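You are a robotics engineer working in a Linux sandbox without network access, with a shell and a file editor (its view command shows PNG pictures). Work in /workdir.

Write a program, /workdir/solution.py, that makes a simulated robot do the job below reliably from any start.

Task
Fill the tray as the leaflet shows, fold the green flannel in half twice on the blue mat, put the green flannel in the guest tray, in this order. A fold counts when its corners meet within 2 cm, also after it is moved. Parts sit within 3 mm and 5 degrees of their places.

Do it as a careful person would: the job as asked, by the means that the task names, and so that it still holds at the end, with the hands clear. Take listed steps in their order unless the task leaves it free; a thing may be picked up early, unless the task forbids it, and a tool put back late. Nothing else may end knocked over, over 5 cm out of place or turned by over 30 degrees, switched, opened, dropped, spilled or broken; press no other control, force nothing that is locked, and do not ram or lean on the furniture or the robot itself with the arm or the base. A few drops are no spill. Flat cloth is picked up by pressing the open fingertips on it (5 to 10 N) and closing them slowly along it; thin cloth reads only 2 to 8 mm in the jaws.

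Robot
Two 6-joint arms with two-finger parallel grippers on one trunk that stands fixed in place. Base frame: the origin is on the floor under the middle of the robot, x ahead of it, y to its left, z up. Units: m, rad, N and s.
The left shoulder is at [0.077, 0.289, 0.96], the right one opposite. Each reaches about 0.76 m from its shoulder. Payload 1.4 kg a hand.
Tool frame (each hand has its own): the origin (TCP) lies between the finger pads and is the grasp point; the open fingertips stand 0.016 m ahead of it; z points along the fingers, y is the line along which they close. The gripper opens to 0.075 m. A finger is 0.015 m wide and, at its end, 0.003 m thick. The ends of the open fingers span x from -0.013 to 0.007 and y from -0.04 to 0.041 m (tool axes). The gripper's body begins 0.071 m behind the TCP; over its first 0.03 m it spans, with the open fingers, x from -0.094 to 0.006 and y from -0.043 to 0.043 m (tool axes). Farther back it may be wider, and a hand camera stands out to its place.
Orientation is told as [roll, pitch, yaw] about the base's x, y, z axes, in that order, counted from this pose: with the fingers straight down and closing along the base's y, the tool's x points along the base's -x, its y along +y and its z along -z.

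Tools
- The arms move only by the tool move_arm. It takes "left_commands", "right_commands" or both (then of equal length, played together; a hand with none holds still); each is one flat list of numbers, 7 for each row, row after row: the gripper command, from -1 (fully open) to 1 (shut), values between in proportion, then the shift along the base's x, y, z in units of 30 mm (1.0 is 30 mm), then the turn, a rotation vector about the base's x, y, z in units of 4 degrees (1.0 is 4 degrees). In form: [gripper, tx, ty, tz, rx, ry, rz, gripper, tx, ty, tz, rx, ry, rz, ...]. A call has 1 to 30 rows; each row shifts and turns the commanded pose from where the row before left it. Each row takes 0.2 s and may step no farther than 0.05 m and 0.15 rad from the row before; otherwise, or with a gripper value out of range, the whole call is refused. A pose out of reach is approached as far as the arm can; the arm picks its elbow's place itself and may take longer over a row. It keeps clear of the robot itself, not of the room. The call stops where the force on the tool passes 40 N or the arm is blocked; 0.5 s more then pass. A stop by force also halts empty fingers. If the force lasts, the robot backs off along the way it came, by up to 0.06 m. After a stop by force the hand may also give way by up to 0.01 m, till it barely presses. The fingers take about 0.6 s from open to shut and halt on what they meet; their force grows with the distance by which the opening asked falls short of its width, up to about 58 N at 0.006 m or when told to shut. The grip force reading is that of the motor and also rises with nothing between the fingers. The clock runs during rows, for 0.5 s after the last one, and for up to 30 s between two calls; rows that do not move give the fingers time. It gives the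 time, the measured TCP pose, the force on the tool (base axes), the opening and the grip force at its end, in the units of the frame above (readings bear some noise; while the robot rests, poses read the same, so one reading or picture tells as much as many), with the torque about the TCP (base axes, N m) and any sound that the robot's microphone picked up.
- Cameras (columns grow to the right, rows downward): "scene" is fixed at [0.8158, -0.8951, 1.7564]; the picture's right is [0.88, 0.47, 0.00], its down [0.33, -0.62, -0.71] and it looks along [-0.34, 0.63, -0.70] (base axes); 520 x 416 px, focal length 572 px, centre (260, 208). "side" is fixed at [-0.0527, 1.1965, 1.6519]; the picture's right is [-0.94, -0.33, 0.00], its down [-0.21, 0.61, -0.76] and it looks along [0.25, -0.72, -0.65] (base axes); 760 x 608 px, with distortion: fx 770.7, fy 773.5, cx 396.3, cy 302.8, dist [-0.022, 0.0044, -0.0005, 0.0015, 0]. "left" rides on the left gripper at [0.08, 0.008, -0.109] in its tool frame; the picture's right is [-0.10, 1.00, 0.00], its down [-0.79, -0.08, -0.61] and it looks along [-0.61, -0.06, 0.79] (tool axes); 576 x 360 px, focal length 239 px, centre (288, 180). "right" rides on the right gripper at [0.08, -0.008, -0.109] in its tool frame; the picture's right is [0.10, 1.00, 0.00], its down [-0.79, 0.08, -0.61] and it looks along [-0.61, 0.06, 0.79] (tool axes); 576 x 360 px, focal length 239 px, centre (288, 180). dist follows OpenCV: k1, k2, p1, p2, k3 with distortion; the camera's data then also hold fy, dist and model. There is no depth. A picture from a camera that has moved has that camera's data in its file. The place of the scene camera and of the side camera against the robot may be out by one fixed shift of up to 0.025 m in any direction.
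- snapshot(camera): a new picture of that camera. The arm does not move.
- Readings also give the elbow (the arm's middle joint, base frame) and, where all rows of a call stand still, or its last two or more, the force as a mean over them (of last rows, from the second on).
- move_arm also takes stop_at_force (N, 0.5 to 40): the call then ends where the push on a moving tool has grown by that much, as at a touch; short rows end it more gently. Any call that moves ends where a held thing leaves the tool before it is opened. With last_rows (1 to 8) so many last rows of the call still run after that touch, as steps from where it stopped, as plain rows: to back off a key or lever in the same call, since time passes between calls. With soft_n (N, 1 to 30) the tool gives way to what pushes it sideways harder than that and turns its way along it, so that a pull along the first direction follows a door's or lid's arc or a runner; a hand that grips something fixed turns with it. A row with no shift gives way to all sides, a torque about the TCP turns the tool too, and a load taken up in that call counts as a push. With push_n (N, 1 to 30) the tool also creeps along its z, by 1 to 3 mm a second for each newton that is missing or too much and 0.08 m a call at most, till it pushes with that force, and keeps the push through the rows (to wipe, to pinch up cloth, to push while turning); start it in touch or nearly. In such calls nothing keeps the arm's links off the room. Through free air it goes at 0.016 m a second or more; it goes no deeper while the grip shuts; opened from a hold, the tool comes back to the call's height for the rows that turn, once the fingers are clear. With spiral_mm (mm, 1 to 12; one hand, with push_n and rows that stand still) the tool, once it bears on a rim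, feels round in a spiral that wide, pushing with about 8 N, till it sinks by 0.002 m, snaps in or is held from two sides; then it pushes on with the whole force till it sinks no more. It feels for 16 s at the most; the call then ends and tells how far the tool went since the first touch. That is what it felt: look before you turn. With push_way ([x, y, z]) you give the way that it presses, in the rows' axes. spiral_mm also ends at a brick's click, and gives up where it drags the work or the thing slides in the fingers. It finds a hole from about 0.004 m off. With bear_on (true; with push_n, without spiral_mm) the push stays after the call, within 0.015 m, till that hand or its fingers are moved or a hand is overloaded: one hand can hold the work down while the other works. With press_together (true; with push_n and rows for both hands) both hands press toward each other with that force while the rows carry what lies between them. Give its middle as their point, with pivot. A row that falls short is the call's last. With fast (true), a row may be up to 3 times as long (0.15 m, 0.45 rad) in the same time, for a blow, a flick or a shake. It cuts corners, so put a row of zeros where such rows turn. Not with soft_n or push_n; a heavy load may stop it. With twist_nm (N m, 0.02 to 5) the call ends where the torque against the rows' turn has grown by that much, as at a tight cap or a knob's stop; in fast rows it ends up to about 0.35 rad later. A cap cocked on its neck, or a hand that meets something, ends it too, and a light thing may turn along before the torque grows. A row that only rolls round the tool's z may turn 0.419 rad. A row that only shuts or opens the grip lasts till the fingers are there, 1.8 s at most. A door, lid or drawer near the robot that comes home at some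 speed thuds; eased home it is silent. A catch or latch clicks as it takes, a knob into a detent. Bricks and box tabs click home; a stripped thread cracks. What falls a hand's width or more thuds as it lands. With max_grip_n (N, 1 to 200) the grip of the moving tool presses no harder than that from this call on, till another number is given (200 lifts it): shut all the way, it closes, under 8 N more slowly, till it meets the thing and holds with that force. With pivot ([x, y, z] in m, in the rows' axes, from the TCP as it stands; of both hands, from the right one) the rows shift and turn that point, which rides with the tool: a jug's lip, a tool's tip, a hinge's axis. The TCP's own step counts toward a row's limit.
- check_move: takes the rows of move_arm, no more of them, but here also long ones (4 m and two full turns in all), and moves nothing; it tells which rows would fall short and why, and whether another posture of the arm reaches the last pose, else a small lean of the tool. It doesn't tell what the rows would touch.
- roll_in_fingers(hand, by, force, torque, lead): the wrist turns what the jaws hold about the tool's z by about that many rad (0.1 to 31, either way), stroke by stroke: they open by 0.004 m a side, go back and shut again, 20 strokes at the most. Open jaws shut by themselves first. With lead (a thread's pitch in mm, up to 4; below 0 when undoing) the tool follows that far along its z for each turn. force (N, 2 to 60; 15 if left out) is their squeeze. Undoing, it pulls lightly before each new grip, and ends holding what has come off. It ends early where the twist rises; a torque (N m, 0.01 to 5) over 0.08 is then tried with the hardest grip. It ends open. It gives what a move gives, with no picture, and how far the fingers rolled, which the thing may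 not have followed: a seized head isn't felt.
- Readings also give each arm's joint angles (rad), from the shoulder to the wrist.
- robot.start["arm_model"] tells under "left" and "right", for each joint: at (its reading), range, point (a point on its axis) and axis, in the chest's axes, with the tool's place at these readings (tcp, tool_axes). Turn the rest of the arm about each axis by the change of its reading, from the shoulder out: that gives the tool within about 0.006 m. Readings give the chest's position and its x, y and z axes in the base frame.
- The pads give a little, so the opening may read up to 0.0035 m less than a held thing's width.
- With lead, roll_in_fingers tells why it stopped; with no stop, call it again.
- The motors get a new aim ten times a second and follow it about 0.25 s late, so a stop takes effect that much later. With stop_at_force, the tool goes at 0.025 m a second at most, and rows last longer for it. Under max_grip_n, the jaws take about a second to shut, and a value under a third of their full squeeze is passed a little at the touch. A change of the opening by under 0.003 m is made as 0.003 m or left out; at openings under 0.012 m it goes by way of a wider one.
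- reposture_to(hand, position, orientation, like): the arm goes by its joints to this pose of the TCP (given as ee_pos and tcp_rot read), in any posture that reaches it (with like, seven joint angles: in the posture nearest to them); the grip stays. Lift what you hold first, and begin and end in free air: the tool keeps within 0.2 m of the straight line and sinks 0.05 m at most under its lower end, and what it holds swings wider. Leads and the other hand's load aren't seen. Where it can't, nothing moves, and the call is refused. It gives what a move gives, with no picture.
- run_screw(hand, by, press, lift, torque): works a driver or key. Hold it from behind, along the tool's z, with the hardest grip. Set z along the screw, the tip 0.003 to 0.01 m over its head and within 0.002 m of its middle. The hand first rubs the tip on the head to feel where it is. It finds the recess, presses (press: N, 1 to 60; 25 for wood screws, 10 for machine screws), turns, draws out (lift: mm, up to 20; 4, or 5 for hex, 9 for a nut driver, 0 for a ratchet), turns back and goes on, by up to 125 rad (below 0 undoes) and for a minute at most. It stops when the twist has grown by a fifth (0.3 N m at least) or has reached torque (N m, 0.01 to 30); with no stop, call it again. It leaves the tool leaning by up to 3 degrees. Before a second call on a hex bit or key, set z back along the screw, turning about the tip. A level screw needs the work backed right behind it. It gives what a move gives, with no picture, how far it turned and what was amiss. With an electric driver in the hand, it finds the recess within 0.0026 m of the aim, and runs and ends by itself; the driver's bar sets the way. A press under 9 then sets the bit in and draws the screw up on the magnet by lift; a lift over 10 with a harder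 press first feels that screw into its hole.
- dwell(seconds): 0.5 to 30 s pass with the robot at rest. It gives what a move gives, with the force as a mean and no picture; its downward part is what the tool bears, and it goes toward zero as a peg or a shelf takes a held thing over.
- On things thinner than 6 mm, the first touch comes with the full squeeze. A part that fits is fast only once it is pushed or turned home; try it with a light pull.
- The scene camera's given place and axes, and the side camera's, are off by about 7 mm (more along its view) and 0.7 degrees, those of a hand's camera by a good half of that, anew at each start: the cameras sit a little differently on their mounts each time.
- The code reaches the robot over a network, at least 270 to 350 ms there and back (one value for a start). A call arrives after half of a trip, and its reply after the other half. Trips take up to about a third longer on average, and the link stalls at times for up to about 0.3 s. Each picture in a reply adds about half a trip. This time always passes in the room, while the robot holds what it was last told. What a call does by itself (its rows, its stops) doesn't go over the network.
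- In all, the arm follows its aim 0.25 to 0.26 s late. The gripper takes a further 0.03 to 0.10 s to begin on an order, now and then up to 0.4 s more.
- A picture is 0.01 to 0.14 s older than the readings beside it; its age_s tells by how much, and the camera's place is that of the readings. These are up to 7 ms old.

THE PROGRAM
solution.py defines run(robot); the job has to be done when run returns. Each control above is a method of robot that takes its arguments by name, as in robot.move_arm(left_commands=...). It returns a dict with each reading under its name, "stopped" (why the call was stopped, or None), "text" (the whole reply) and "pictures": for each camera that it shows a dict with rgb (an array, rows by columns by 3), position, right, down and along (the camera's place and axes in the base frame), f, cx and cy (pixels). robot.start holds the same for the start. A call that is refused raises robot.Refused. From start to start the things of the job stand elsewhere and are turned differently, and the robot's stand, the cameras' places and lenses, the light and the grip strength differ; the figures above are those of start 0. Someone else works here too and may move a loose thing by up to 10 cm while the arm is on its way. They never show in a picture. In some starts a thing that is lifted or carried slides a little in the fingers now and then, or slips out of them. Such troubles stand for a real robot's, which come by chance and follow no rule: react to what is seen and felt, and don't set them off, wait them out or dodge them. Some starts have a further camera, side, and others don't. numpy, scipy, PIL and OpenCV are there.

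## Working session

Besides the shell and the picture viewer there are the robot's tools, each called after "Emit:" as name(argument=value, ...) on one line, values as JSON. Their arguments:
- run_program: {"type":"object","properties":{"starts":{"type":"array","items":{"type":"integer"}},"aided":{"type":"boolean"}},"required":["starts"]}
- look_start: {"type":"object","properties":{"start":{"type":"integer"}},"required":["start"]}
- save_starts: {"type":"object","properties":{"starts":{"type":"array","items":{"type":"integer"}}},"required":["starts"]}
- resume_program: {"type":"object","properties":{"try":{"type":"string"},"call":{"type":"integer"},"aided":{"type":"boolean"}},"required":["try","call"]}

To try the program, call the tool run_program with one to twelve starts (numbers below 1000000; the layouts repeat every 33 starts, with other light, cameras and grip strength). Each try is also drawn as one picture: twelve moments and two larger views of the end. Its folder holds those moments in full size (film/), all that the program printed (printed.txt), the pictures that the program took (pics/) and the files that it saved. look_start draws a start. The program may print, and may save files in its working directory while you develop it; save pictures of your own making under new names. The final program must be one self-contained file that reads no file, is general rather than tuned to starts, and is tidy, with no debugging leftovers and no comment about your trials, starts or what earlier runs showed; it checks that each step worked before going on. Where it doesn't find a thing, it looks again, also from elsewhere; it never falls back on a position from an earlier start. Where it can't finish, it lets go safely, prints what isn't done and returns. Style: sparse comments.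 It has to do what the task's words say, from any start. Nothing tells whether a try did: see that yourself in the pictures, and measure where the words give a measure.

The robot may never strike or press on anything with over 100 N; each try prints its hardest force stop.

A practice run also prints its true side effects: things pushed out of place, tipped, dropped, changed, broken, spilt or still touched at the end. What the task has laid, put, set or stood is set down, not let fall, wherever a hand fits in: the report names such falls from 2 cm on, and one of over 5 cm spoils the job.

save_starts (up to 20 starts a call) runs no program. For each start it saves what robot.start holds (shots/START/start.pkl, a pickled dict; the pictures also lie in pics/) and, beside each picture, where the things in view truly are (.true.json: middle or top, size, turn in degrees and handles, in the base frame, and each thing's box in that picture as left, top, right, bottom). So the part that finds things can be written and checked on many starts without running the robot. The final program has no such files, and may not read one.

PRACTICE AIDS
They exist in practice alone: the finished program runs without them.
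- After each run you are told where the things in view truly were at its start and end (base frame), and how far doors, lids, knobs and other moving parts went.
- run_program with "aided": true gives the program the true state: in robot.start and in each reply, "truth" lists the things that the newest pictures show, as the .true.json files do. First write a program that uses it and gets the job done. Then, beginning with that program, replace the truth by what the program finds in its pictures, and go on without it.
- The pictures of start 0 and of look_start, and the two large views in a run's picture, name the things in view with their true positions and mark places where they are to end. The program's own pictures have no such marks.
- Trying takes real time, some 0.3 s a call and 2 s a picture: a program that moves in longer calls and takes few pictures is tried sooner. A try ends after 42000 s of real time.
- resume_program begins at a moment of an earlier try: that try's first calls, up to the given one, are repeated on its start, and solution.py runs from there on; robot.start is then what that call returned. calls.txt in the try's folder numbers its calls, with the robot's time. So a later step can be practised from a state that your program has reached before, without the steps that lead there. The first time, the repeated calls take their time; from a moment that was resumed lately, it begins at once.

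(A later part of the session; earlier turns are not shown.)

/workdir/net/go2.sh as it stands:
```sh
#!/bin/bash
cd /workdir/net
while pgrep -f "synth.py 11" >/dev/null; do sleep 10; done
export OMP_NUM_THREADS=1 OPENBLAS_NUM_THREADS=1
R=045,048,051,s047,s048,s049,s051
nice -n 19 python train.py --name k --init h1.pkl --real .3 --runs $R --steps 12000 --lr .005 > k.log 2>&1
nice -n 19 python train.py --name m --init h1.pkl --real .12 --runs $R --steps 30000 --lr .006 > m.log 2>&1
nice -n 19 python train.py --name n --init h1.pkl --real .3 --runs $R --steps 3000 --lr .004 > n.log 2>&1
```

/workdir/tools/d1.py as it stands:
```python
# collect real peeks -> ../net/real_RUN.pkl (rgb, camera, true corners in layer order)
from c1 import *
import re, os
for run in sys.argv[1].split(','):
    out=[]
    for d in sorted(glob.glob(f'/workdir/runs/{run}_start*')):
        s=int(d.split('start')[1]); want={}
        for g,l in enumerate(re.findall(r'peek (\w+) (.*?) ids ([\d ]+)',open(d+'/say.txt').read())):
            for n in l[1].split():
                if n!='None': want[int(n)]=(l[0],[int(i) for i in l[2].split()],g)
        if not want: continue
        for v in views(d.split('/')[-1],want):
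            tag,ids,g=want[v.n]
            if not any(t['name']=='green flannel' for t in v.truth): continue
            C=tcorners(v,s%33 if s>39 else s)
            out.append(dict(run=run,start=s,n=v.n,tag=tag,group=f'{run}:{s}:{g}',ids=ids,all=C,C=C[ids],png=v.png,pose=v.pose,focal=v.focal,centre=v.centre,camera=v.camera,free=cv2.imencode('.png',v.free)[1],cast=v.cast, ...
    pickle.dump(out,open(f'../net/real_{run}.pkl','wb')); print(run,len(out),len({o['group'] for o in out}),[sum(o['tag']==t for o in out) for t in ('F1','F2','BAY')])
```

```bash
cd /workdir; for f in k m n; do tail -n1 net/$f.log; done; (python tools/d1.py 052 | tail -n2; python tools/d2.py 052 | tail -n2) 2>&1 | cut -c1-200; cat net/pack.py | cut -c1-200; cat net/fuse.py | cut -c1-220; for s in 173 176 165 166 169 177 183; do echo == $s; grep -E "STATE|PRINT|NOTE FAILED" runs/052_start$s/say.txt | sed -e 's/ z(.*//' -e 's/STATE //' -e 's/est \([0-9]*\) ([^ ]*)/est \1/' | cut -c1-150 | head -50; done
```

```text
Traceback (most recent call last):
  File "/workdir/tools/d1.py", line 17, in <module>
    pickle.dump(out,open(f'../net/real_{run}.pkl','wb')); print(run,len(out),len({o['group'] for o in out}),[sum(o['tag']==t for o in out) for t in ('F1','F2','BAY')])
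                    ~~~~^^^^^^^^^^^^^^^^^^^^^^^^^^^^^^^
FileNotFoundError: [Errno 2] No such file or directory: '../net/real_052.pkl'
Traceback (most recent call last):
  File "/workdir/tools/d2.py", line 20, in <module>
    pickle.dump(out,open(f'../net/real_s{run}.pkl','wb')); print(run,len(out))
                    ~~~~^^^^^^^^^^^^^^^^^^^^^^^^^^^^^^^^
FileNotFoundError: [Errno 2] No such file or directory: '../net/real_s052.pkl'
# python pack.py NET -> ../src/weights.py
from model import *
import lzma, base64, textwrap
net = loadnet(sys.argv[1] + '.pkl'); fine = float(sys.argv[2]) if len(sys.argv) > 2 else 5; data = b''
for c in net.all:
    W = c.W.reshape(-1, c.W.shape[2]); scale = (np.sqrt((W ** 2).mean(0)) / (fine * (3 if c in (net.a1, net.a2, net.head) else 1))).astype(np.float16)
    Q = np.zeros(W.shape, np.int8); k = c.k * c.k; ci = W.shape[0] // k; err = np.zeros((ci, W.shape[1]))
    for t in range(k):
        want = c.W[t] + err; q = np.round(want / scale.astype(F)).clip(-127, 127); err = want - q * scale.astype(F); Q[t * ci:(t + 1) * ci] = q
    data += scale.tobytes() + c.b.astype(np.float16).tobytes() + Q.tobytes()
text = base64.b85encode(lzma.compress(data, preset=9)).decode()
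open('../src/weights.py', 'w').write('\n\n# The corner network: for each convolution its scales, biases and 8-bit weights; compressed, in base 85.\nNET_WEIGHTS = """\n' + '\n'.join(text[k:k + 140] for
print([c.W.reshape(-1, c.W.shape[2]).shape for c in net.all], len(text))
from model import *
import collections
from scipy import ndimage
cv2.setNumThreads(1)
def groups(runs):
    G = collections.defaultdict(list)
    for o in reals(runs):
        if len(o['C']) == 4: G[o['group']].append(o)
    return G
def heat(net, g, P, flip=True, scale=1.):
    out = []
    for o in g:
        im, mask, tilt, R, f = real_crop(o, P, o['inward'], scale); x = features(im, mask, tilt)
        lp = logsoft(net(np.array([x, x[:, ::-1]])))
        out.append((.5 * (np.exp(lp[0]) + np.exp(lp[1][..., ::-1])), o['pose'][0], R, f, mask.mean()))
    return out
def truemax(C): return norm(C[:, None, :2] - C[:, :2]).max()
if __name__ == '__main__':
    name = sys.argv[1]; G = groups(sys.argv[2].split(',')); rng = np.random.default_rng(0); res = {}
    nets = {k: loadnet(name.replace('#', str(k)) + '.pkl') for k in range(3)}
    for key, g in G.items():
        o = g[0]; P = at(np.median(o['C'], 0)[:2] + .008 * o['inward'] + rng.standard_normal(2) * .004, o['floor'] + .014)
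        res[key] = dict(P=P, C=labels(o), floor=o['floor'], inward=o['inward'], tag=o['tag'], maps=heat(nets[o['start'] % 3], g, P))
    pickle.dump(res, open(f'heat_{name}.pkl', 'wb')); print(len(res), collections.Counter(len(r['maps']) for r in res.values()))
== 173
[831 1948s] F2 plain d18.0 z2.9 s155 P0.56 est 20 true 17 ((17,0),(10,8),(1,-5))
[857 2013s] mat DOUBT d3.4 z5.6 s156 P0.96 est 17 true 18 ((-1,-5),(0,8),(-2,-10))
[882 2070s] bay plain d8.6 z3.7 s158 P0.98 est 15 true 16 ((-6,-4),(4,-8),(-12,-7))
[884 2077s] PRINT Done.
== 176
[671 1395s] F2 plain d8.3 z3.4 s157 P0.99 est 14 true 13 ((5,0),(0,7),(-3,-6))
[696 1452s] bay DOUBT d5.5 z5.6 s162 P0.89 est 17 true 17 ((5,0),(15,9),(-1,11))
[718 1504s] bay plain d6.6 z4.8 s158 P0.96 est 14 true 14 ((1,1),(4,1),(-10,1))
[720 1510s] PRINT Done.
== 165
[546 1147s] F2 plain d7.4 z3.4 s153 P0.98 est 15 true 17 ((3,-7),(-4,8),(7,-2))
[571 1203s] bay plain d8.8 z3.1 s157 P1.00 est 14 true 15 ((-10,-1),(5,1),(-3,3))
[573 1211s] PRINT Done.
== 166
[604 1166s] F2 plain d5.1 z4.1 s151 P0.00 est 25 true 25 ((-1,0),(8,10),(-16,3))
[630 1229s] mat DOUBT d2.3 z4.8 s153 P0.66 est 19 true 18 ((-2,7),(1,15),(-16,9))
[656 1292s] mat plain d3.1 z3.8 s152 P0.29 est 21 true 19 ((-3,9),(3,19),(-14,11))
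[682 1360s] mat DOUBT d7.1 z4.1 s148 P0.07 est 22 true 21 ((-4,10),(6,20),(-13,12))
[805 1679s] F2 plain d6.6 z4.6 s157 P1.00 est 11 true 12 ((-2,-3),(-4,9),(-3,-1))
[830 1737s] bay plain d5.4 z2.8 s156 P1.00 est 12 true 13 ((-10,-8),(0,-3),(-9,-7))
[832 1744s] PRINT Done.
== 169
[659 1331s] F2 plain d7.1 z4.1 s158 P0.39 est 21 true 20 ((3,-5),(7,5),(9,-15))
[685 1396s] mat plain d16.7 z4.5 s155 P0.00 est 25 true 26 ((14,-10),(16,2),(18,-19))
[992 2230s] F2 plain d4.5 z3.2 s156 P1.00 est 11 true 9 ((1,-1),(8,5),(-1,3))
[1017 2286s] bay plain d9.8 z3.9 s158 P1.00 est 11 true 11 ((-8,-4),(1,-10),(-4,-6))
[1019 2293s] PRINT Done.
== 177
[621 1281s] F2 plain d8.1 z4.5 s157 P0.98 est 17 true 18 ((-8,3),(-10,15),(-12,4))
[646 1334s] bay plain d6.5 z4.7 s156 P1.00 est 13 true 13 ((0,0),(11,6),(-2,5))
[648 1341s] PRINT Done.
== 183
[554 1155s] F2 DOUBT d4.6 z4.3 s148 P0.98 est 16 true 16 ((-6,2),(2,11),(-7,14))
[582 1219s] mat DOUBT d1.4 z4.2 s152 P0.06 est 21 true 95 ((-37,-87),(-26,-74),(-45,-68))
[609 1282s] mat DOUBT d1.4 z3.6 s143 P0.19 est 21 true 129 ((-34,-124),(-33,-110),(-49,-110))
[637 1352s] mat DOUBT d1.6 z3.6 s151 P0.03 est 22 true 144 ((-50,-135),(-47,-120),(-66,-120))
[816 1857s] F2 plain d9.0 z5.1 s159 P0.95 est 17 true 19 ((-9,-1),(-11,15),(-1,3))
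[842 1918s] bay plain d7.5 z3.3 s158 P0.59 est 20 true 20 ((-6,-1),(11,10),(1,-2))
[866 1968s] bay plain d12.2 z4.0 s158 P0.02 est 23 true 23 ((-8,-7),(12,5),(1,-6))
[890 2019s] bay plain d9.1 z3.6 s160 P0.24 est 21 true 21 ((-6,-1),(14,6),(2,-5))
[914 2069s] bay plain d10.2 z4.4 s159 P0.00 est 26 true 27 ((-7,-5),(19,3),(4,-9))
[942 2143s] mat plain d5.5 z4.9 s160 P0.00 est 29 true 29 ((0,1),(-4,29),(7,9))
[1062 2480s] F2 plain d10.6 z3.4 s159 P0.00 est 31 true 39 ((34,1),(-2,12),(-5,-2))
[1088 2545s] mat plain d6.0 z4.3 s157 P0.99 est 15 true 15 ((1,-7),(11,4),(8,-11))
[1113 2602s] bay plain d6.5 z3.5 s157 P0.98 est 15 true 14 ((-5,-1),(4,-10),(-10,-8))
[1115 2610s] PRINT Done.tail: cannot open 'net/k.log' for reading: No such file or directory
tail: cannot open 'net/m.log' for reading: No such file or directory
tail: cannot open 'net/n.log' for reading: No such file or directory
```

```bash
cd /workdir; cat src/plan.py; ls runs/052_start180 | head -30 | tr '\n' ' '
```

```text
# ---------------------------------------------------------------- choosing grips

PAD = 0.008
IN_BAY = [(-0.037, 0), (-0.012, 0.04), (-0.012, -0.04), (-0.087, 0)]
BESIDE_TRAY = [(x, y) for x in (-0.08, 0.0, 0.08) for y in (-0.19, -0.28)]


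class Grip:
    """A way to hold a part: the pads' point on it (mm), the hand's heading, the width, and how far to open to let go."""

    def __init__(self, point, heading, width, play=10, cost=0.0, seats=True, pad=PAD, spare=18):
        self.point, self.heading, self.width, self.play = np.array(point) / 1000, heading, width / 1000, play / 1000
        self.cost, self.seats, self.pad = cost, seats, pad
        self.wide = min(self.width + spare / 1000, JAW)

    def hold(self, lean):
        """The tool's pose in the part's frame."""
        R = tool_rot(self.heading, lean)
        return self.point - self.pad * R[:, 2], R


class Part(Thing):
    """A thing with its place on its host: the point in the host's frame, and how deep it is sunk there."""

    def __init__(self, name, shape, grips, squeeze, host, place, sunk):
        super().__init__(name, shape)
        self.grips, self.squeeze, self.host, self.place, self.sunk = grips, squeeze, host, np.array(place), sunk
        self.seated, self.placings, self.alarms, self.yaw_doubt = False, 0, 0, 0.1

    @property
    def seat(self):
        return compose(self.host.pose, (self.place, rz(np.pi / 2 * isinstance(self.host, Fixtures))))

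    @property
    def top(self):
        return carry(self.pose, self.shape.points)[:, 2].max()

    def copies(self, pose):
        """The poses that look the same; a lying tube may also roll a little in the grip."""
        count = 24 if self.shape.is_round else 2
        rolls = (0.0, -0.15, 0.15) if self.shape is TUBE and has_fallen(pose) else (0.0,)
        return [(pose[0], pose[1] @ rz(2 * np.pi * k / count + roll)) for k in range(count) for roll in rolls]


def kit(tray):
    """The parts in the leaflet's order."""
    square = np.pi / 2
    by_body = [Grip((0, 0, 49), 0, 29.8), Grip((0, 0, 76), 0, 20.6, cost=0.3), Grip((0, 0, 45), 0, 29.8, cost=0.4, seats=False, pad=0.011, spare=9)]
    parts = [Part(f'{colour} bottle', bottle(colour), by_body, 25, tray, at(hole, HOLE_FLOOR), TRAY_HIGH - HOLE_FLOOR)
             for colour, (hole, _) in zip(('green', 'orange', 'pink'), HOLES)]
    grips = [Grip((0, 0, 56), square, 24.5), Grip((0, 0, 52), 0, 16), Grip((0, 0, 70), square, 26, cost=0.3), Grip((0, 0, 68), 0, 11, cost=0.3),
             Grip((0, 0, 15), square, 23.4, cost=0.1, seats=False), Grip((0, 0, 48), square, 24.5, cost=0.2, seats=False, pad=0.0135, spare=10)]
    tube = Part('toothpaste', TUBE, grips, 20, tray, at(HOLES[3][0], TUBE_FLOOR), TRAY_HIGH - TUBE_FLOOR)
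    pot = Part('pot', POT, [Grip((0, 0, 34), 0, 48)], 25, tray, at(POT_SEAT, POT_FLOOR), TRAY_HIGH - POT_FLOOR)
    grips = [Grip((0, 0, 16), 0, 54, 7, seats=False), Grip((37.5, 0, 19.6), square, 3, 11, 0.2), Grip((-37.5, 0, 19.6), square, 3, 11, 0.2),
             Grip((0, 25.5, 19.6), 0, 3, 11, 0.2), Grip((0, -25.5, 19.6), 0, 3, 11, 0.2)]
    dish = Part('dish', DISH, grips, 40, tray, at(DISH_SEAT, DISH_FLOOR), TRAY_HIGH - DISH_FLOOR)
    candle = Part('candle', CANDLE, [Grip((0, 0, 27), 0, 37.6)], 15, pot, (0, 0, 0.005), 0.04)
    grips = [Grip((0, 0, 18), square, 58, 5), Grip((0, 0, 18), 0, 36, 5, 0.1), Grip((0, 0, 24), square, 58, 5, 0.4), Grip((0, 0, 24), 0, 36, 5, 0.4)]
    soap = Part('soap', SOAP, grips, 15, dish, (0, 0, 0.0045), 0.013)
    lid = Part('lid', LID, [Grip((0, 0, 24), 0, 15.2)], 20, pot, (0, 0, 0.0389), 0.0059)
    return parts + [tube, pot, dish, candle, soap, lid]


def has_fallen(pose):
    return bool(tilt_of(pose) > 0.55)


def tipped(shape, pose, spin):
    """The pose, tipped by a rotation vector over its lowest edge."""
    offsets = shape.points @ pose[1].T
    edge = offsets[(offsets @ turn(spin)[2]).argmin()]
    return pose[0] + edge - turn(spin) @ edge, turn(spin) @ pose[1]


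class Move:
    """One lift: which arm holds the part how, the copies of its pose at both ends, and how well that suits."""

    def __init__(self, arm, grip, lean, start, goal, merit, seats):
        self.arm, self.grip, self.lean, self.hold = arm, grip, lean, grip.hold(lean)
        self.start, self.goal, self.merit, self.seats = start, goal, merit, seats
        self.rest = goal


class Planner:
    def __init__(self, rig, part):
        self.rig, self.part = rig, part
        leans = range(-22, 24) if has_fallen(part.pose) else range(-6, 12)
        self.ways = list(itertools.product(rig.arms.values(), part.grips, np.array(leans) / 10))
        self.margin = -0.001 if has_fallen(part.pose) else 0.002
        self.known = {}

    def ease(self, arm, tool, opening, taking):
        """From 0 to 1: how freely the hand can come straight down to this pose."""
        rig, part = self.rig, self.part
        if slack(ik(arm.hand, tool)) < -0.15:
            return 0.0
        qs = [arm.joints_for(shifted(tool, z * UP)) for z in (0, 0.007, 0.03, 0.06)]
        loose = min(min(map(slack, qs[:3])) - 0.04, slack(qs[3]) - 0.01) / 0.1
        if loose <= 0 or rig.clearance(arm, qs[:1], opening, TABLE, (part, part.host), False) < self.margin:
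            return 0.0
        if taking and rig.clearance(arm, qs[:1], opening, TABLE, (part,), False) < 0:
            return 0.0
        room = (rig.clearance(arm, qs[1:], opening, TABLE, (part, part.host), False) - self.margin) / 0.009
        sight = carry(tool, np.linspace([0.08, 0, -0.109], [0, 0, PAD], 12))
        hidden = taking and any(thing.distance(sight).min() < 0.002 for thing in rig.things if thing not in (part, part.host))
        return max(0.0, min(loose, room, 1.0)) * (0.6 if hidden else 1.0)

    def choices(self, way, pose):
        """The pose's copies with the most that each could be worth, the best first."""
        key = way, pose[0].tobytes(), pose[1].tobytes()
            arm, grip, lean = way
            hold, choices = grip.hold(lean), [(0.0, None)]
            for copy_ in self.part.copies(pose):
                p, R = compose(copy_, hold)
                twist, slant = abs(wrap(bearing(R[:, 1]) - np.pi / 2 - facing(arm.hand, p))), np.arctan2(-R[2, 0], -R[2, 2])
                if twist < 2.2 and abs(R[2, 1]) < 0.45 and -1.2 < slant < 1.4:
                    choices.append(((1 - 0.1 * twist - abs(R[2, 1])) * (1 - grip.cost - 0.3 * abs(slant - 0.3)), copy_))
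            self.known[key] = sorted(choices, key=lambda choice: -choice[0])

    def best_copy(self, way, pose, taking):
        key = way, pose[0].tobytes(), pose[1].tobytes(), taking
            arm, grip, lean = way
            best = 0.0, None
            for most, copy_ in self.choices(way, pose):
                if most > best[0]:
                    ease = self.ease(arm, compose(copy_, grip.hold(lean)), grip.wide if taking else grip.width + grip.play, taking)
                    best = max(best, (most * ease, copy_), key=lambda pair: pair[0])
            self.known[key] = best

    def move(self, start, goal, seats, least=0.0):
        """The best single lift between two poses, if it is better than that. A squat part may be left to tip upright."""
        best = None
        may_tip = has_fallen(start) and not has_fallen(goal) and self.part.shape.height < 0.05
        for way in sorted(self.ways, key=lambda way: -self.choices(way, start)[0][0]):
            arm, grip, lean = way
            for spared in np.sign(lean) * np.array([0.0, 0.2, 0.4] if may_tip else [0.0]):
                eased = arm, grip, lean - spared
                if seats and not grip.seats or self.choices(way, start)[0][0] <= least or self.choices(eased, goal)[0][0] <= least:
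                    continue
                ease, first = self.best_copy(way, start, True)
                other, last = self.best_copy(eased, goal, False) if ease > least else (0.0, None)
                if min(ease, other) * (1 - abs(spared)) > least:
                    least = min(ease, other) * (1 - abs(spared))
                    best = Move(*way, first, last, least, seats)
                    best.goal = tipped(self.part.shape, last, spared * compose(last, best.hold)[1][:, 1])
        return best

    def stops(self, attitude):
        """Poses in the tray's bay, for a fallen part also beside the tray, where it can be set down to be taken anew."""
        shape, tray = self.part.shape, self.rig.world.tray
        yaws = np.arange(12) * np.pi / 6 if attitude[2, 2] < 1 else np.arange(1 if shape.is_round else 8) * np.pi / 8
        for offset, yaw in itertools.product(IN_BAY + BESIDE_TRAY * has_fallen(self.part.pose), yaws):
            xy = carry(flat_pose(tray), at(offset, 0))[:2]
            stop = resting(shape, at(xy, floor_at(xy, tray)), rz(yaw) @ attitude)
            outline = carry(stop, shape.points[::3])
            if all(thing.distance(outline).min() > 0.02 for thing in self.rig.things if thing is not self.part):
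                yield stop

    def to_stop(self, start, least=0.0):
        best = None
        for stop in self.stops(np.eye(3)):
            best = self.move(start, stop, False, best.merit + 0.02 if best else least) or best
        return best

    def onward(self, start, least=0.0):
        """The lift to the seat; for a fallen part, the one that stands it up."""
        return self.to_stop(start, least) if has_fallen(start) else self.move(start, self.part.seat, True, least)

    def first_move(self, wary=True):
        """That lift, or else one to a stop from where it goes better."""
        start = self.part.pose
        best = self.onward(start)
        if best and (best.merit > (0.15 if has_fallen(start) else 0.35) or not wary):
            return best
        least = 1.6 * best.merit if best else 0.0
        for stop in self.stops(start[1] if has_fallen(start) else np.eye(3)):
            there = self.move(start, stop, False, least)
            onward = there and self.onward(stop, least)
            if onward:
                best, least = there, min(there.merit, onward.merit) + 0.02
        return best
calls.txt film film.png pics printed.txt rig_108.pkl rig_147.pkl rig_192.pkl rig_245.pkl rig_282.pkl rig_325.pkl rig_368.pkl rig_445.pkl rig_460.pkl rig_475.pkl rig_71.pkl say.txt solution.py views.pkl 
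```

```bash
cd /workdir; ps aux | grep -E "go2|synth|train" | cut -c1-200 | head -5; pkill -f go2.sh; ls net/syn_* | wc -l; cd tools; python d1.py 052; python d2.py 052; cd ../net; cat common.py | cut -c1-250; free -m
```

```text
agent     6254  0.0  0.0   4320  2688 ?        S    19:55   0:00 grep -E go2|synth|train
14
052 348 90 [0, 221, 127]
052 28
import sys; sys.path[:0]=['/workdir/tools']
from env import *
use('kin','cam','world')
SIZE, PIXEL = 96, 0.0011
def frame(eye, target, inward):
    """virtual camera looking at the target: axes and focal length"""
    z = unit(target - eye); x = unit(cross(z, UP + 0.3 * at(inward, 0)))
    return np.column_stack([x, cross(z, x), z]), norm(target - eye) / PIXEL
def homography(pose, focal, centre, R, f):
    K = np.array([[focal[0], 0, centre[0]], [0, focal[1], centre[1]], [0, 0, 1]]); c = (SIZE - 1) / 2
    return K @ pose[1].T @ R @ np.linalg.inv([[f, 0, c], [0, f, c], [0, 0, 1]])
def warp(im, H, flags=cv2.INTER_LINEAR): return cv2.warpPerspective(im, H, (SIZE, SIZE), flags=flags | cv2.WARP_INVERSE_MAP)
def pixels(P, eye, R, f):
    c = (P - eye) @ R; return c[..., :2] / c[..., 2:] * f + (SIZE - 1) / 2
def reals(runs):
    out = []
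    for r in runs: out += pickle.load(open(f'/workdir/net/real_{r}.pkl', 'rb'))
    for o in out:
        o['rgb'] = cv2.imdecode(o['png'], 1); o['mask'] = cv2.imdecode(o['free'], 0)
        left = o['tag'] == 'BAY' or (o['tag'] == 'F1' and o['camera'] == 'left')
        o['inward'] = np.array([1, -1 if left else 1]) / 2 ** .5
        o['floor'] = TABLE + 0.008 * (o['tag'] == 'BAY')
    return out
COLS = ((255,0,0),(255,255,0),(0,255,255),(255,0,255))
def show(ims, uvs, cols, out, k=2.6, labels=None):
    T = []
    for im, uv in zip(ims, uvs):
        im = cv2.resize(im, None, fx=k, fy=k, interpolation=cv2.INTER_CUBIC)
        for u, c in zip(uv, COLS):
            if np.isfinite(u).all(): cv2.circle(im, tuple(np.round((np.clip(u,-99,300) + .5) * k - .5).astype(int)), 2, c, -1)
        T.append(im)
    sheet(T, cols, out, 1, labels or [''] * len(T))
               total        used        free      shared  buff/cache   available
Mem:            3984         608        2164          13        1464        3376
Swap:              0           0           0
```

```bash
cd /workdir; cat tools/lr.py | cut -c1-220; sed -n 1,200p src/rig.py
```

```text
from env import *
import pickle
use("kin","cam","world","rig","parts","plan","fill")
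def note(*a): pass
def load_rig(path):
    G=globals()
    u = type('U', (pickle.Unpickler,), {'persistent_load': lambda s, n: None if n == 'robot' else G[n]})(open('/workdir/runs/'+path, 'rb'))
    rig, extra, n = u.load()
    return rig, extra[1]


# ---------------------------------------------------------------- room to move

def box_distance(points, pose, half):
    d = np.abs((points - pose[0]) @ pose[1]) - half
    return norm(np.maximum(d, 0)) + np.minimum(d.max(-1), 0)


@functools.lru_cache(None)
def hand_balls(hand, opening):
    """The hand as balls (x, y, z, radius) in the tool's frame."""
    balls = []
    for z in (0.016, 0.012, 0.007, 0.0, -0.008, -0.016, -0.025, -0.033, -0.04, -0.048, -0.06, -0.07):
        far, thick = (np.interp(-z, -FINGER[:, 0], FINGER[:, k]) for k in (1, 2))
        for x in np.linspace(far, FINGER_NEAR, 2 + int(-far / 0.009)):
            balls += [(x, side * (opening / 2 + y), z, 0.0) for side in (-1, 1) for y in (0, thick)]
    balls += [(x, y, z, 0.008) for x in np.linspace(-0.087, -0.002, 6) for y in np.linspace(-0.04, 0.04, 6) for z in (-0.066, -0.082)]
    balls += [(-0.044, 0, z, 0.035) for z in (-0.11, -0.14, -0.17)]
    balls += [(x, 0.006 * SIDE[hand], -0.117, 0.01) for x in (0.0, 0.015, 0.03, 0.045, 0.06)]
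    return np.array(balls + [(0.085, 0.008 * SIDE[hand], -0.117, 0.024)])


def link_balls(hand, q):
    shoulder, elbow, wrist, centre = chain(hand, q)[1][1:5]
    balls = [np.r_[a + (b - a) * s, 0.04] for a, b in ((shoulder, elbow), (elbow, wrist)) for s in (0.4, 0.6, 0.8, 1.0)]
    return np.array(balls + [np.r_[wrist, 0.05], np.r_[centre, 0.05]])


BULKY_HAND = np.array([[-0.044, 0, -0.12, 0.04], [-0.044, 0, -0.07, 0.068], [-0.02, 0.025, -0.03, 0.035], [-0.02, -0.025, -0.03, 0.035],
                       [0, 0, 0, 0.025], [0.085, 0, -0.117, 0.034], [0.035, 0, -0.117, 0.025]])


def moved_balls(pose, balls):
    return np.c_[carry(pose, balls[:, :3]), balls[:, 3]]


PLATE = (np.array([0.0375, 0.0, 0.87]), np.eye(3)), np.array([0.1175, 0.42, 0.027])


def robot_distance(points):
    d = box_distance(points, *PLATE) - 0.008
    for hand in SIDE:
        d = np.minimum(d, norm(points - arm_base(hand) + [0, 0, 0.02]) - 0.07)
    return d


def tray_distance(points, tray):
    local = (points - at(tray, TABLE)) @ rz(tray[2])
    xy, z = local[..., :2], local[..., 2]
    d = box_distance(local, (np.zeros(3), np.eye(3)), np.r_[TRAY_HALF, TRAY_HIGH])
    return np.maximum(d, np.minimum(BAY_HALF - np.abs(xy - BAY).max(-1), z - BAY_FLOOR))


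def floor_at(xy, tray):
    """The height of table or tray at these places."""
    local = (xy - tray[:2]) @ rz(tray[2])[:2, :2]
    return TABLE + np.where(np.all(np.abs(local - BAY) < BAY_HALF, -1), BAY_FLOOR, TRAY_HIGH) * np.all(np.abs(local) < TRAY_HALF, -1)


def leaflet_distance(points, tray):
    x, y, z = np.moveaxis((points - at(tray, TABLE)) @ rz(tray[2]), -1, 0)
    foot = np.interp(y, (-0.25, -0.2), (0.32, 0.24))
    return np.maximum(np.maximum(0.83 * (foot - x) + 0.56 * z, y - 0.23), z - 0.27)


def laundry_distance(points, mat):
    x, y, z = np.moveaxis((points - at(mat, TABLE)) @ rz(mat[2]), -1, 0)
    return np.maximum(z - 0.06, np.minimum(0.28 - y, np.maximum(0.2 - x, -y)))


# ---------------------------------------------------------------- the robot

TIME_LIMIT = 9000
PARKED = {hand: (np.array([0.24, 0.56 * SIDE[hand], 0.99]), tool_rot(0.9 * SIDE[hand], 0.2)) for hand in SIDE}


def spline(waypoints, lengths, pace):
    """Rows along a chain of legs, gentle at both ends; a leg is a function of its share."""
    ends = np.cumsum(lengths)
    total = max(ends[-1], 1e-6)
    count = max(2, int(np.ceil(total / pace + min(2.0, total / pace * 2))))
    speed = np.minimum(np.minimum(np.arange(count) + 0.5, np.arange(count)[::-1] + 0.3) / 2, 1)
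    out = []
    for s in np.cumsum(speed) / speed.sum() * total:
        k = min(np.searchsorted(ends, s), len(ends) - 1)
        out.append(waypoints[k](1 - (ends[k] - s) / max(lengths[k], 1e-9)))
    return out


def stride(a, b):
    d = gap(a, b)
    return max(norm(d[:3]), 0.3 * norm(d[3:]))


class Arm:
    def __init__(self, hand, reading):
        self.hand = hand
        self.flaws = FLAW_MEAN
        self.sense, self.drift = np.zeros(6), np.zeros(6)
        self.q = None
        self.hear(reading)
        self.aim, self.unsure = self.read, True
        self.load = np.zeros((0, 4))
        self.grip = 1 - 2 * min(self.opening / JAW, 1)
        self.given_mount = compose(invert(self.read), View(reading['pictures'][hand]).given)
        self.mount, self.mounts_read = self.given_mount, 1

    def hear(self, reading):
        get = lambda name: np.array(reading[f'{self.hand}_{name}'], float)
        q = np.delete(get('joint angles'), 2)
        if self.q is not None:
            self.sense = np.clip(self.sense + (q - self.q) / 0.003 * (np.abs(q - self.q) > 0.0025), -1, 1)
        self.q = q
        self.read = get('ee_pos'), Rot.from_euler('xyz', get('tcp_rot')).as_matrix() @ DOWN
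        self.opening, self.force = float(get('opening')), get('contact_force')

    @property
    def pose(self):
        return nudged(flawed(self.hand, self.flaws, self.read, self.q, self.sense)[0], self.drift)

    def pose_at(self, q):
        return flawed(self.hand, self.flaws, fk(self.hand, q), q, np.zeros(6))[0]

    def joints_for(self, pose):
        return joints_for(self.hand, self.flaws, pose)

    def reaches(self, pose, margin=0.03):
        return slack(self.joints_for(pose)) > margin

    def command_for(self, pose):
        if not self.reaches(pose, -0.02):
            pose = self.leaning(pose, most=0.2, margin=-0.02)
        if pose is None:
            raise Trouble(f'the {self.hand} arm does not reach there')
        return fk(self.hand, self.joints_for(pose))

    def aimed_joints(self):
        q = ik(self.hand, self.aim)
        return self.q if q is None else q

    def aimed(self):
        return self.pose_at(self.aimed_joints())

    def give(self, pose):
        """How far the fingertips yield upward per newton."""
        tool, points, axes = chain(self.hand, self.joints_for(pose))
        return (cross(axes, tip_of(tool) - points)[:, 2] ** 2 / JOINT_STIFFNESS).sum()

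    def leaning(self, pose, toward=None, most=1.8, margin=0.04, least=0.0):
        """The pose, leant outward about its fingertips as far as it takes to reach it; None if that does not help."""
        way = rz(facing(self.hand, pose[0]) if toward is None else toward)
        for lean in np.arange(least, most, 0.025):
            leant = tip_pose(tip_of(pose), way @ ry(-lean) @ way.T @ pose[1])
            if self.reaches(leant, margin):
                return leant
        return None


class Rig:
    def __init__(self, robot):
        self.robot = robot
        self.arms = {hand: Arm(hand, robot.start) for hand in SIDE}
        self.cameras = [name for name in ('scene', 'side') if name in robot.start['pictures']]
        self.world = None
        self.things = []
        self.lowest, self.heap = TABLE, 0.0
        self.casts = {}
        self.stopped, self.time_left, self.began = None, TIME_LIMIT, time.monotonic()

    def call(self, control, **arguments):
        try:
            reply = getattr(self.robot, control)(**arguments)
        except self.robot.Refused as refusal:
            for arm in self.arms.values():
                if f'{arm.hand}_commands' in arguments:
                    arm.aim, arm.unsure = arm.read, True
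            raise Trouble(f'{control} was refused: {refusal}') from refusal
        for arm in self.arms.values():
            arm.hear(reply)
        self.stopped, self.time_left = reply['stopped'], TIME_LIMIT - max(reply['t'], (time.monotonic() - self.began) / 4)
        return reply

    def send(self, commands, grips=None, rest=0, **options):
        """Play commanded poses, hand by hand; true if the call was not stopped."""
        count = max(len(poses) for poses in commands.values()) + rest
        rows = {}
        for hand, poses in commands.items():
            arm = self.arms[hand]
            poses = [arm.aim] + list(poses)
            poses += poses[-1:] * (count + 1 - len(poses))
            grip = np.broadcast_to((grips or {}).get(hand, arm.grip), count)
            rows[hand] = np.c_[grip, [gap(b, a) for a, b in zip(poses, poses[1:])]]
            arm.aim, arm.grip = poses[-1], float(grip[-1])
        sizes = np.max([np.maximum(norm(r[:, 1:4]) / 0.049, norm(r[:, 4:]) / 0.147) for r in rows.values()], 0)
        parts = (sizes / (3 if options.get('fast') else 1)).astype(int) + 1
        count = parts.sum()
        for hand, r in rows.items():
            rows[hand] = np.repeat(np.c_[r[:, 0], r[:, 1:] / parts[:, None] / np.repeat([0.03, np.radians(4)], 3)], parts, 0)
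        for k in range(0, count, 30):
```

```bash
cd /workdir/net; export OMP_NUM_THREADS=1 OPENBLAS_NUM_THREADS=1
nohup python train.py --name k --init h1.pkl --real .35 --runs 045,048,051,s047,s048,s049,s051 --steps 6000 --lr .005 > k.log 2>&1 &
sleep 1; cd /workdir; sed -n 200,372p src/rig.py
```

```text
        for k in range(0, count, 30):
            reply = self.call('move_arm', **{f'{hand}_commands': r[k:k + 30].ravel().tolist() for hand, r in rows.items()}, **options)
            lost = self.stopped or 'out of reach' in reply['text']
            if lost or 'push_n' in options:
                for hand in SIDE if self.stopped else rows:
                    self.arms[hand].aim, self.arms[hand].unsure = self.arms[hand].read, not (self.stopped and hand in rows)
            if lost:
                return False
        return True

    def follow(self, paths, pace=0.04, grips=None, rest=0, **options):
        """Move the hands together along straight legs through true poses."""
        chains = {hand: [self.arms[hand].aimed()] + list(poses) for hand, poses in paths.items()}
        legs = range(max(map(len, chains.values())) - 1)
        lengths = [max(stride(c[k], c[k + 1]) for c in chains.values()) for k in legs]
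        rows = spline([lambda s, k=k: {hand: between(c[k], c[k + 1], s) for hand, c in chains.items()} for k in legs], lengths, pace)
        return self.send({hand: [self.arms[hand].command_for(row[hand]) for row in rows] for hand in paths}, grips, rest, **options)

    def line(self, arm, *poses, pace=0.03, opening=None, **options):
        grips = None if opening is None else {arm.hand: 1 - 2 * opening / JAW}
        return self.follow({arm.hand: poses}, pace, grips, **options)

    def swing(self, arm, joints, pace=0.04, opening=None, **options):
        """Move through joint postures."""
        if arm.unsure:
            self.anchor(arm)
        arm.drift = np.zeros(6)
        qs = [arm.aimed_joints()] + list(joints)
        dense = [a + (b - a) * s for a, b in zip(qs, qs[1:]) for s in np.linspace(0, 1, 8, endpoint=False)] + qs[-1:]
        poses = [fk(arm.hand, q) for q in dense]
        legs = [lambda s, a=a, b=b: fk(arm.hand, a + (b - a) * s) for a, b in zip(dense, dense[1:])]
        rows = spline(legs, [stride(a, b) for a, b in zip(poses, poses[1:])], pace)
        return self.send({arm.hand: rows}, None if opening is None else {arm.hand: 1 - 2 * opening / JAW}, **options)

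    def anchor(self, arm):
        """Make the commanded pose a known one."""
        p, R = arm.aim = arm.read
        arm.unsure = False
        with contextlib.suppress(Trouble):
            self.call('reposture_to', hand=arm.hand, position=p.tolist(), orientation=Rot.from_matrix(R @ DOWN).as_euler('xyz').tolist())

    def clearance(self, arm, qs, opening=None, floor=None, ignore=(), load=True, alone=False):
        """The least room that arm, hand and load have in these postures."""
        shape = hand_balls(arm.hand, round(max(arm.opening, 0) if opening is None else opening, 3))
        shape = np.vstack([shape, arm.load]) if load else shape
        hand = np.vstack([moved_balls(arm.pose_at(q), shape) for q in qs])
        links = np.vstack([link_balls(arm.hand, q) for q in qs])
        balls = np.vstack([hand, links])
        points, tray = balls[:, :3], self.world.tray
        rooms = [tray_distance(points, tray), leaflet_distance(points, tray), laundry_distance(points, self.world.mat)]
        rooms += [thing.distance(points) for thing in self.things if thing not in ignore and thing.base is not arm]
        rooms.append(points[:, 2] - (self.lowest if floor is None else floor))
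        if self.heap:
            rooms.append(box_distance(points, flat_pose(self.world.mat), np.r_[MAT_HALF - 0.02, self.heap]))
        room = min((np.min(rooms, 0) - balls[:, 3]).min(), (robot_distance(hand[:, :3]) - hand[:, 3]).min())
        if alone:
            return room
        other = next(a for a in self.arms.values() if a is not arm)
        other_links = link_balls(other.hand, other.q)
        other_balls = np.vstack([moved_balls(other.pose, BULKY_HAND), other_links])
        between_arms = (norm(points[:, None] - other_balls[:, :3]) - other_balls[:, 3] - balls[:, 3:]).min() - 0.02
        return min(room, between_arms, norm(links[:, None, :3] - other_links[:, :3]).min() - 0.17)

    def way(self, arm, start, goal, opening=None):
        """Postures that lead from one to the other with room to spare, or None."""
        wanted = min(0.025, self.clearance(arm, [start], opening), self.clearance(arm, [goal], opening)) - 0.003

        def raised(q, z, inward):
            p, R = arm.pose_at(q)
            p = at(p[:2] + inward * unit(arm_base(arm.hand)[:2] - p[:2]), max(p[2], TABLE + z))
            pose = arm.leaning((p, R), most=1.0)
            return pose and arm.joints_for(pose)

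        routes = [[]]
        for inward, z in itertools.product((0, 0.06, -0.06), (0.1, 0.14, 0.18, 0.24, 0.3)):
            a, b = raised(start, z, inward), raised(goal, z, inward)
            routes += [[a], [b], [a, b]]
        for route in routes:
            if any(q is None for q in route):
                continue
            qs = [start] + route + [goal]
            steps = [max(2, int(stride(fk(arm.hand, a), fk(arm.hand, b)) / 0.015)) for a, b in zip(qs, qs[1:])]
            dense = [a + (b - a) * s for a, b, n in zip(qs, qs[1:], steps) for s in np.arange(1, n + 1) / n]
            if all(self.clearance(arm, dense[k::3], opening) > wanted for k in range(min(3, len(dense)))):
                return qs[1:]
        return None

    def travel(self, arm, pose, opening=None, pace=0.042, **options):
        goal = arm.joints_for(pose)
        if slack(goal) < 0:
            raise Trouble(f'the {arm.hand} arm does not reach there')
        widest = max(arm.opening, opening or 0)
        route = self.way(arm, arm.aimed_joints(), goal, widest)
        if route is None:
            raise Trouble(f'no free way for the {arm.hand} arm')
        return self.swing(arm, route, pace, opening, **options)

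    def park(self, arm):
        for _ in range(3):
            with contextlib.suppress(Trouble):
                if self.travel(arm, PARKED[arm.hand]):
                    return
            higher = arm.leaning(shifted(arm.pose, 0.03 * UP), most=0.5, margin=0.0)
            if higher:
                self.line(arm, higher)
        raise Trouble(f'the {arm.hand} arm cannot get back')

    def jaws(self, arm, opening, rows=1, **options):
        widths = np.linspace(arm.opening, opening, rows + 1)[1:]
        return self.send({arm.hand: [arm.aim] * rows}, {arm.hand: 1 - 2 * widths / JAW}, **options)

    def picture(self, camera):
        view = View(self.robot.snapshot(camera=camera)['pictures'][camera])
        view.camera = camera
        if camera in self.arms:
            arm = self.arms[camera]
            arm.mounts_read += 1
            arm.given_mount = between(arm.given_mount, compose(invert(arm.read), view.given), 1 / arm.mounts_read)
            view.hand, view.opening = camera, arm.opening
            view.state = compose(view.given, invert(arm.given_mount)), arm.q, arm.sense
        return view

    def place_view(self, view):
        arm = self.arms[view.hand]
        view.mount = arm.mount
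        view.mask_gripper(arm.mount, view.opening)
        free = view.free.copy()
        view.tray_met = self.world.sight(view, [solid for thing in self.things for solid in thing.solids()])
        view.tool = compose(view.pose, invert(arm.mount))
        self.balance(view)
        view.free = free
        for each in self.arms.values():
            each.flaws = self.world.flaws(each.hand)
        arm.drift = np.zeros(6)
        arm.drift = gap(view.tool, arm.pose)
        return view

    def balance(self, view):
        """Take out the camera's colour cast, as judged by the mat."""
        logs = np.log(cv2.GaussianBlur(view.colour, (0, 0), 0.8))
        hues = logs[..., 1:2] - logs[..., ::2]
        spots = np.array(list(itertools.product(np.linspace(-0.95, 0.95, 40), repeat=2))) * MAT_HALF
        spots = carry(flat_pose(self.world.mat), np.c_[spots, np.zeros(len(spots))])
        uv = view.project(spots[view.local(spots)[:, 2] > 0.05])
        found = sample(hues, np.vstack([uv[view.sees(uv)], [0, 0]]))[:-1]
        found = found[found[:, 0] - found[:, 1] > 0.2]
        casts = self.casts.setdefault(view.camera, [])
        if len(found) > 150:
            casts.append(np.median(found, 0) - MAT_HUES)
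        view.hues = hues - (np.median(casts, 0) if casts else np.zeros(2)).astype(np.float32)

    def look(self, arm):
        return self.place_view(self.picture(arm.hand))

    def inspect(self, arm, target, distance, leans=(0.0, 1.2), swerves=(0, 0.5, -0.5), spin=0.0, opening=JAW):
        """Look at a place from as steeply above as the arm can."""
        for lean, swerve in itertools.product(np.arange(*leans, 0.1), swerves):
            pose = watching(arm.hand, target, distance, lean, spin, swerve)
            q = arm.joints_for(pose)
            if slack(q) > 0.05 and self.clearance(arm, [q], opening) > 0.02:
                self.travel(arm, pose, opening)
                return self.look(arm)
        raise Trouble(f'the {arm.hand} hand finds no place to look from')


def facing(hand, point):
    return bearing(point[:2] - arm_base(hand)[:2])


def watching(hand, target, distance, lean, spin=0.0, swerve=0.0, off_axis=0.33):
    """The tool pose whose camera sees the target from that far, in the clear part of its picture."""
    R = tool_rot(facing(hand, target) + swerve, lean, spin)
    return target - R @ (np.array([0.08, 0, -0.109]) + distance * np.array([-np.sin(off_axis), 0, np.cos(off_axis)])), R
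```

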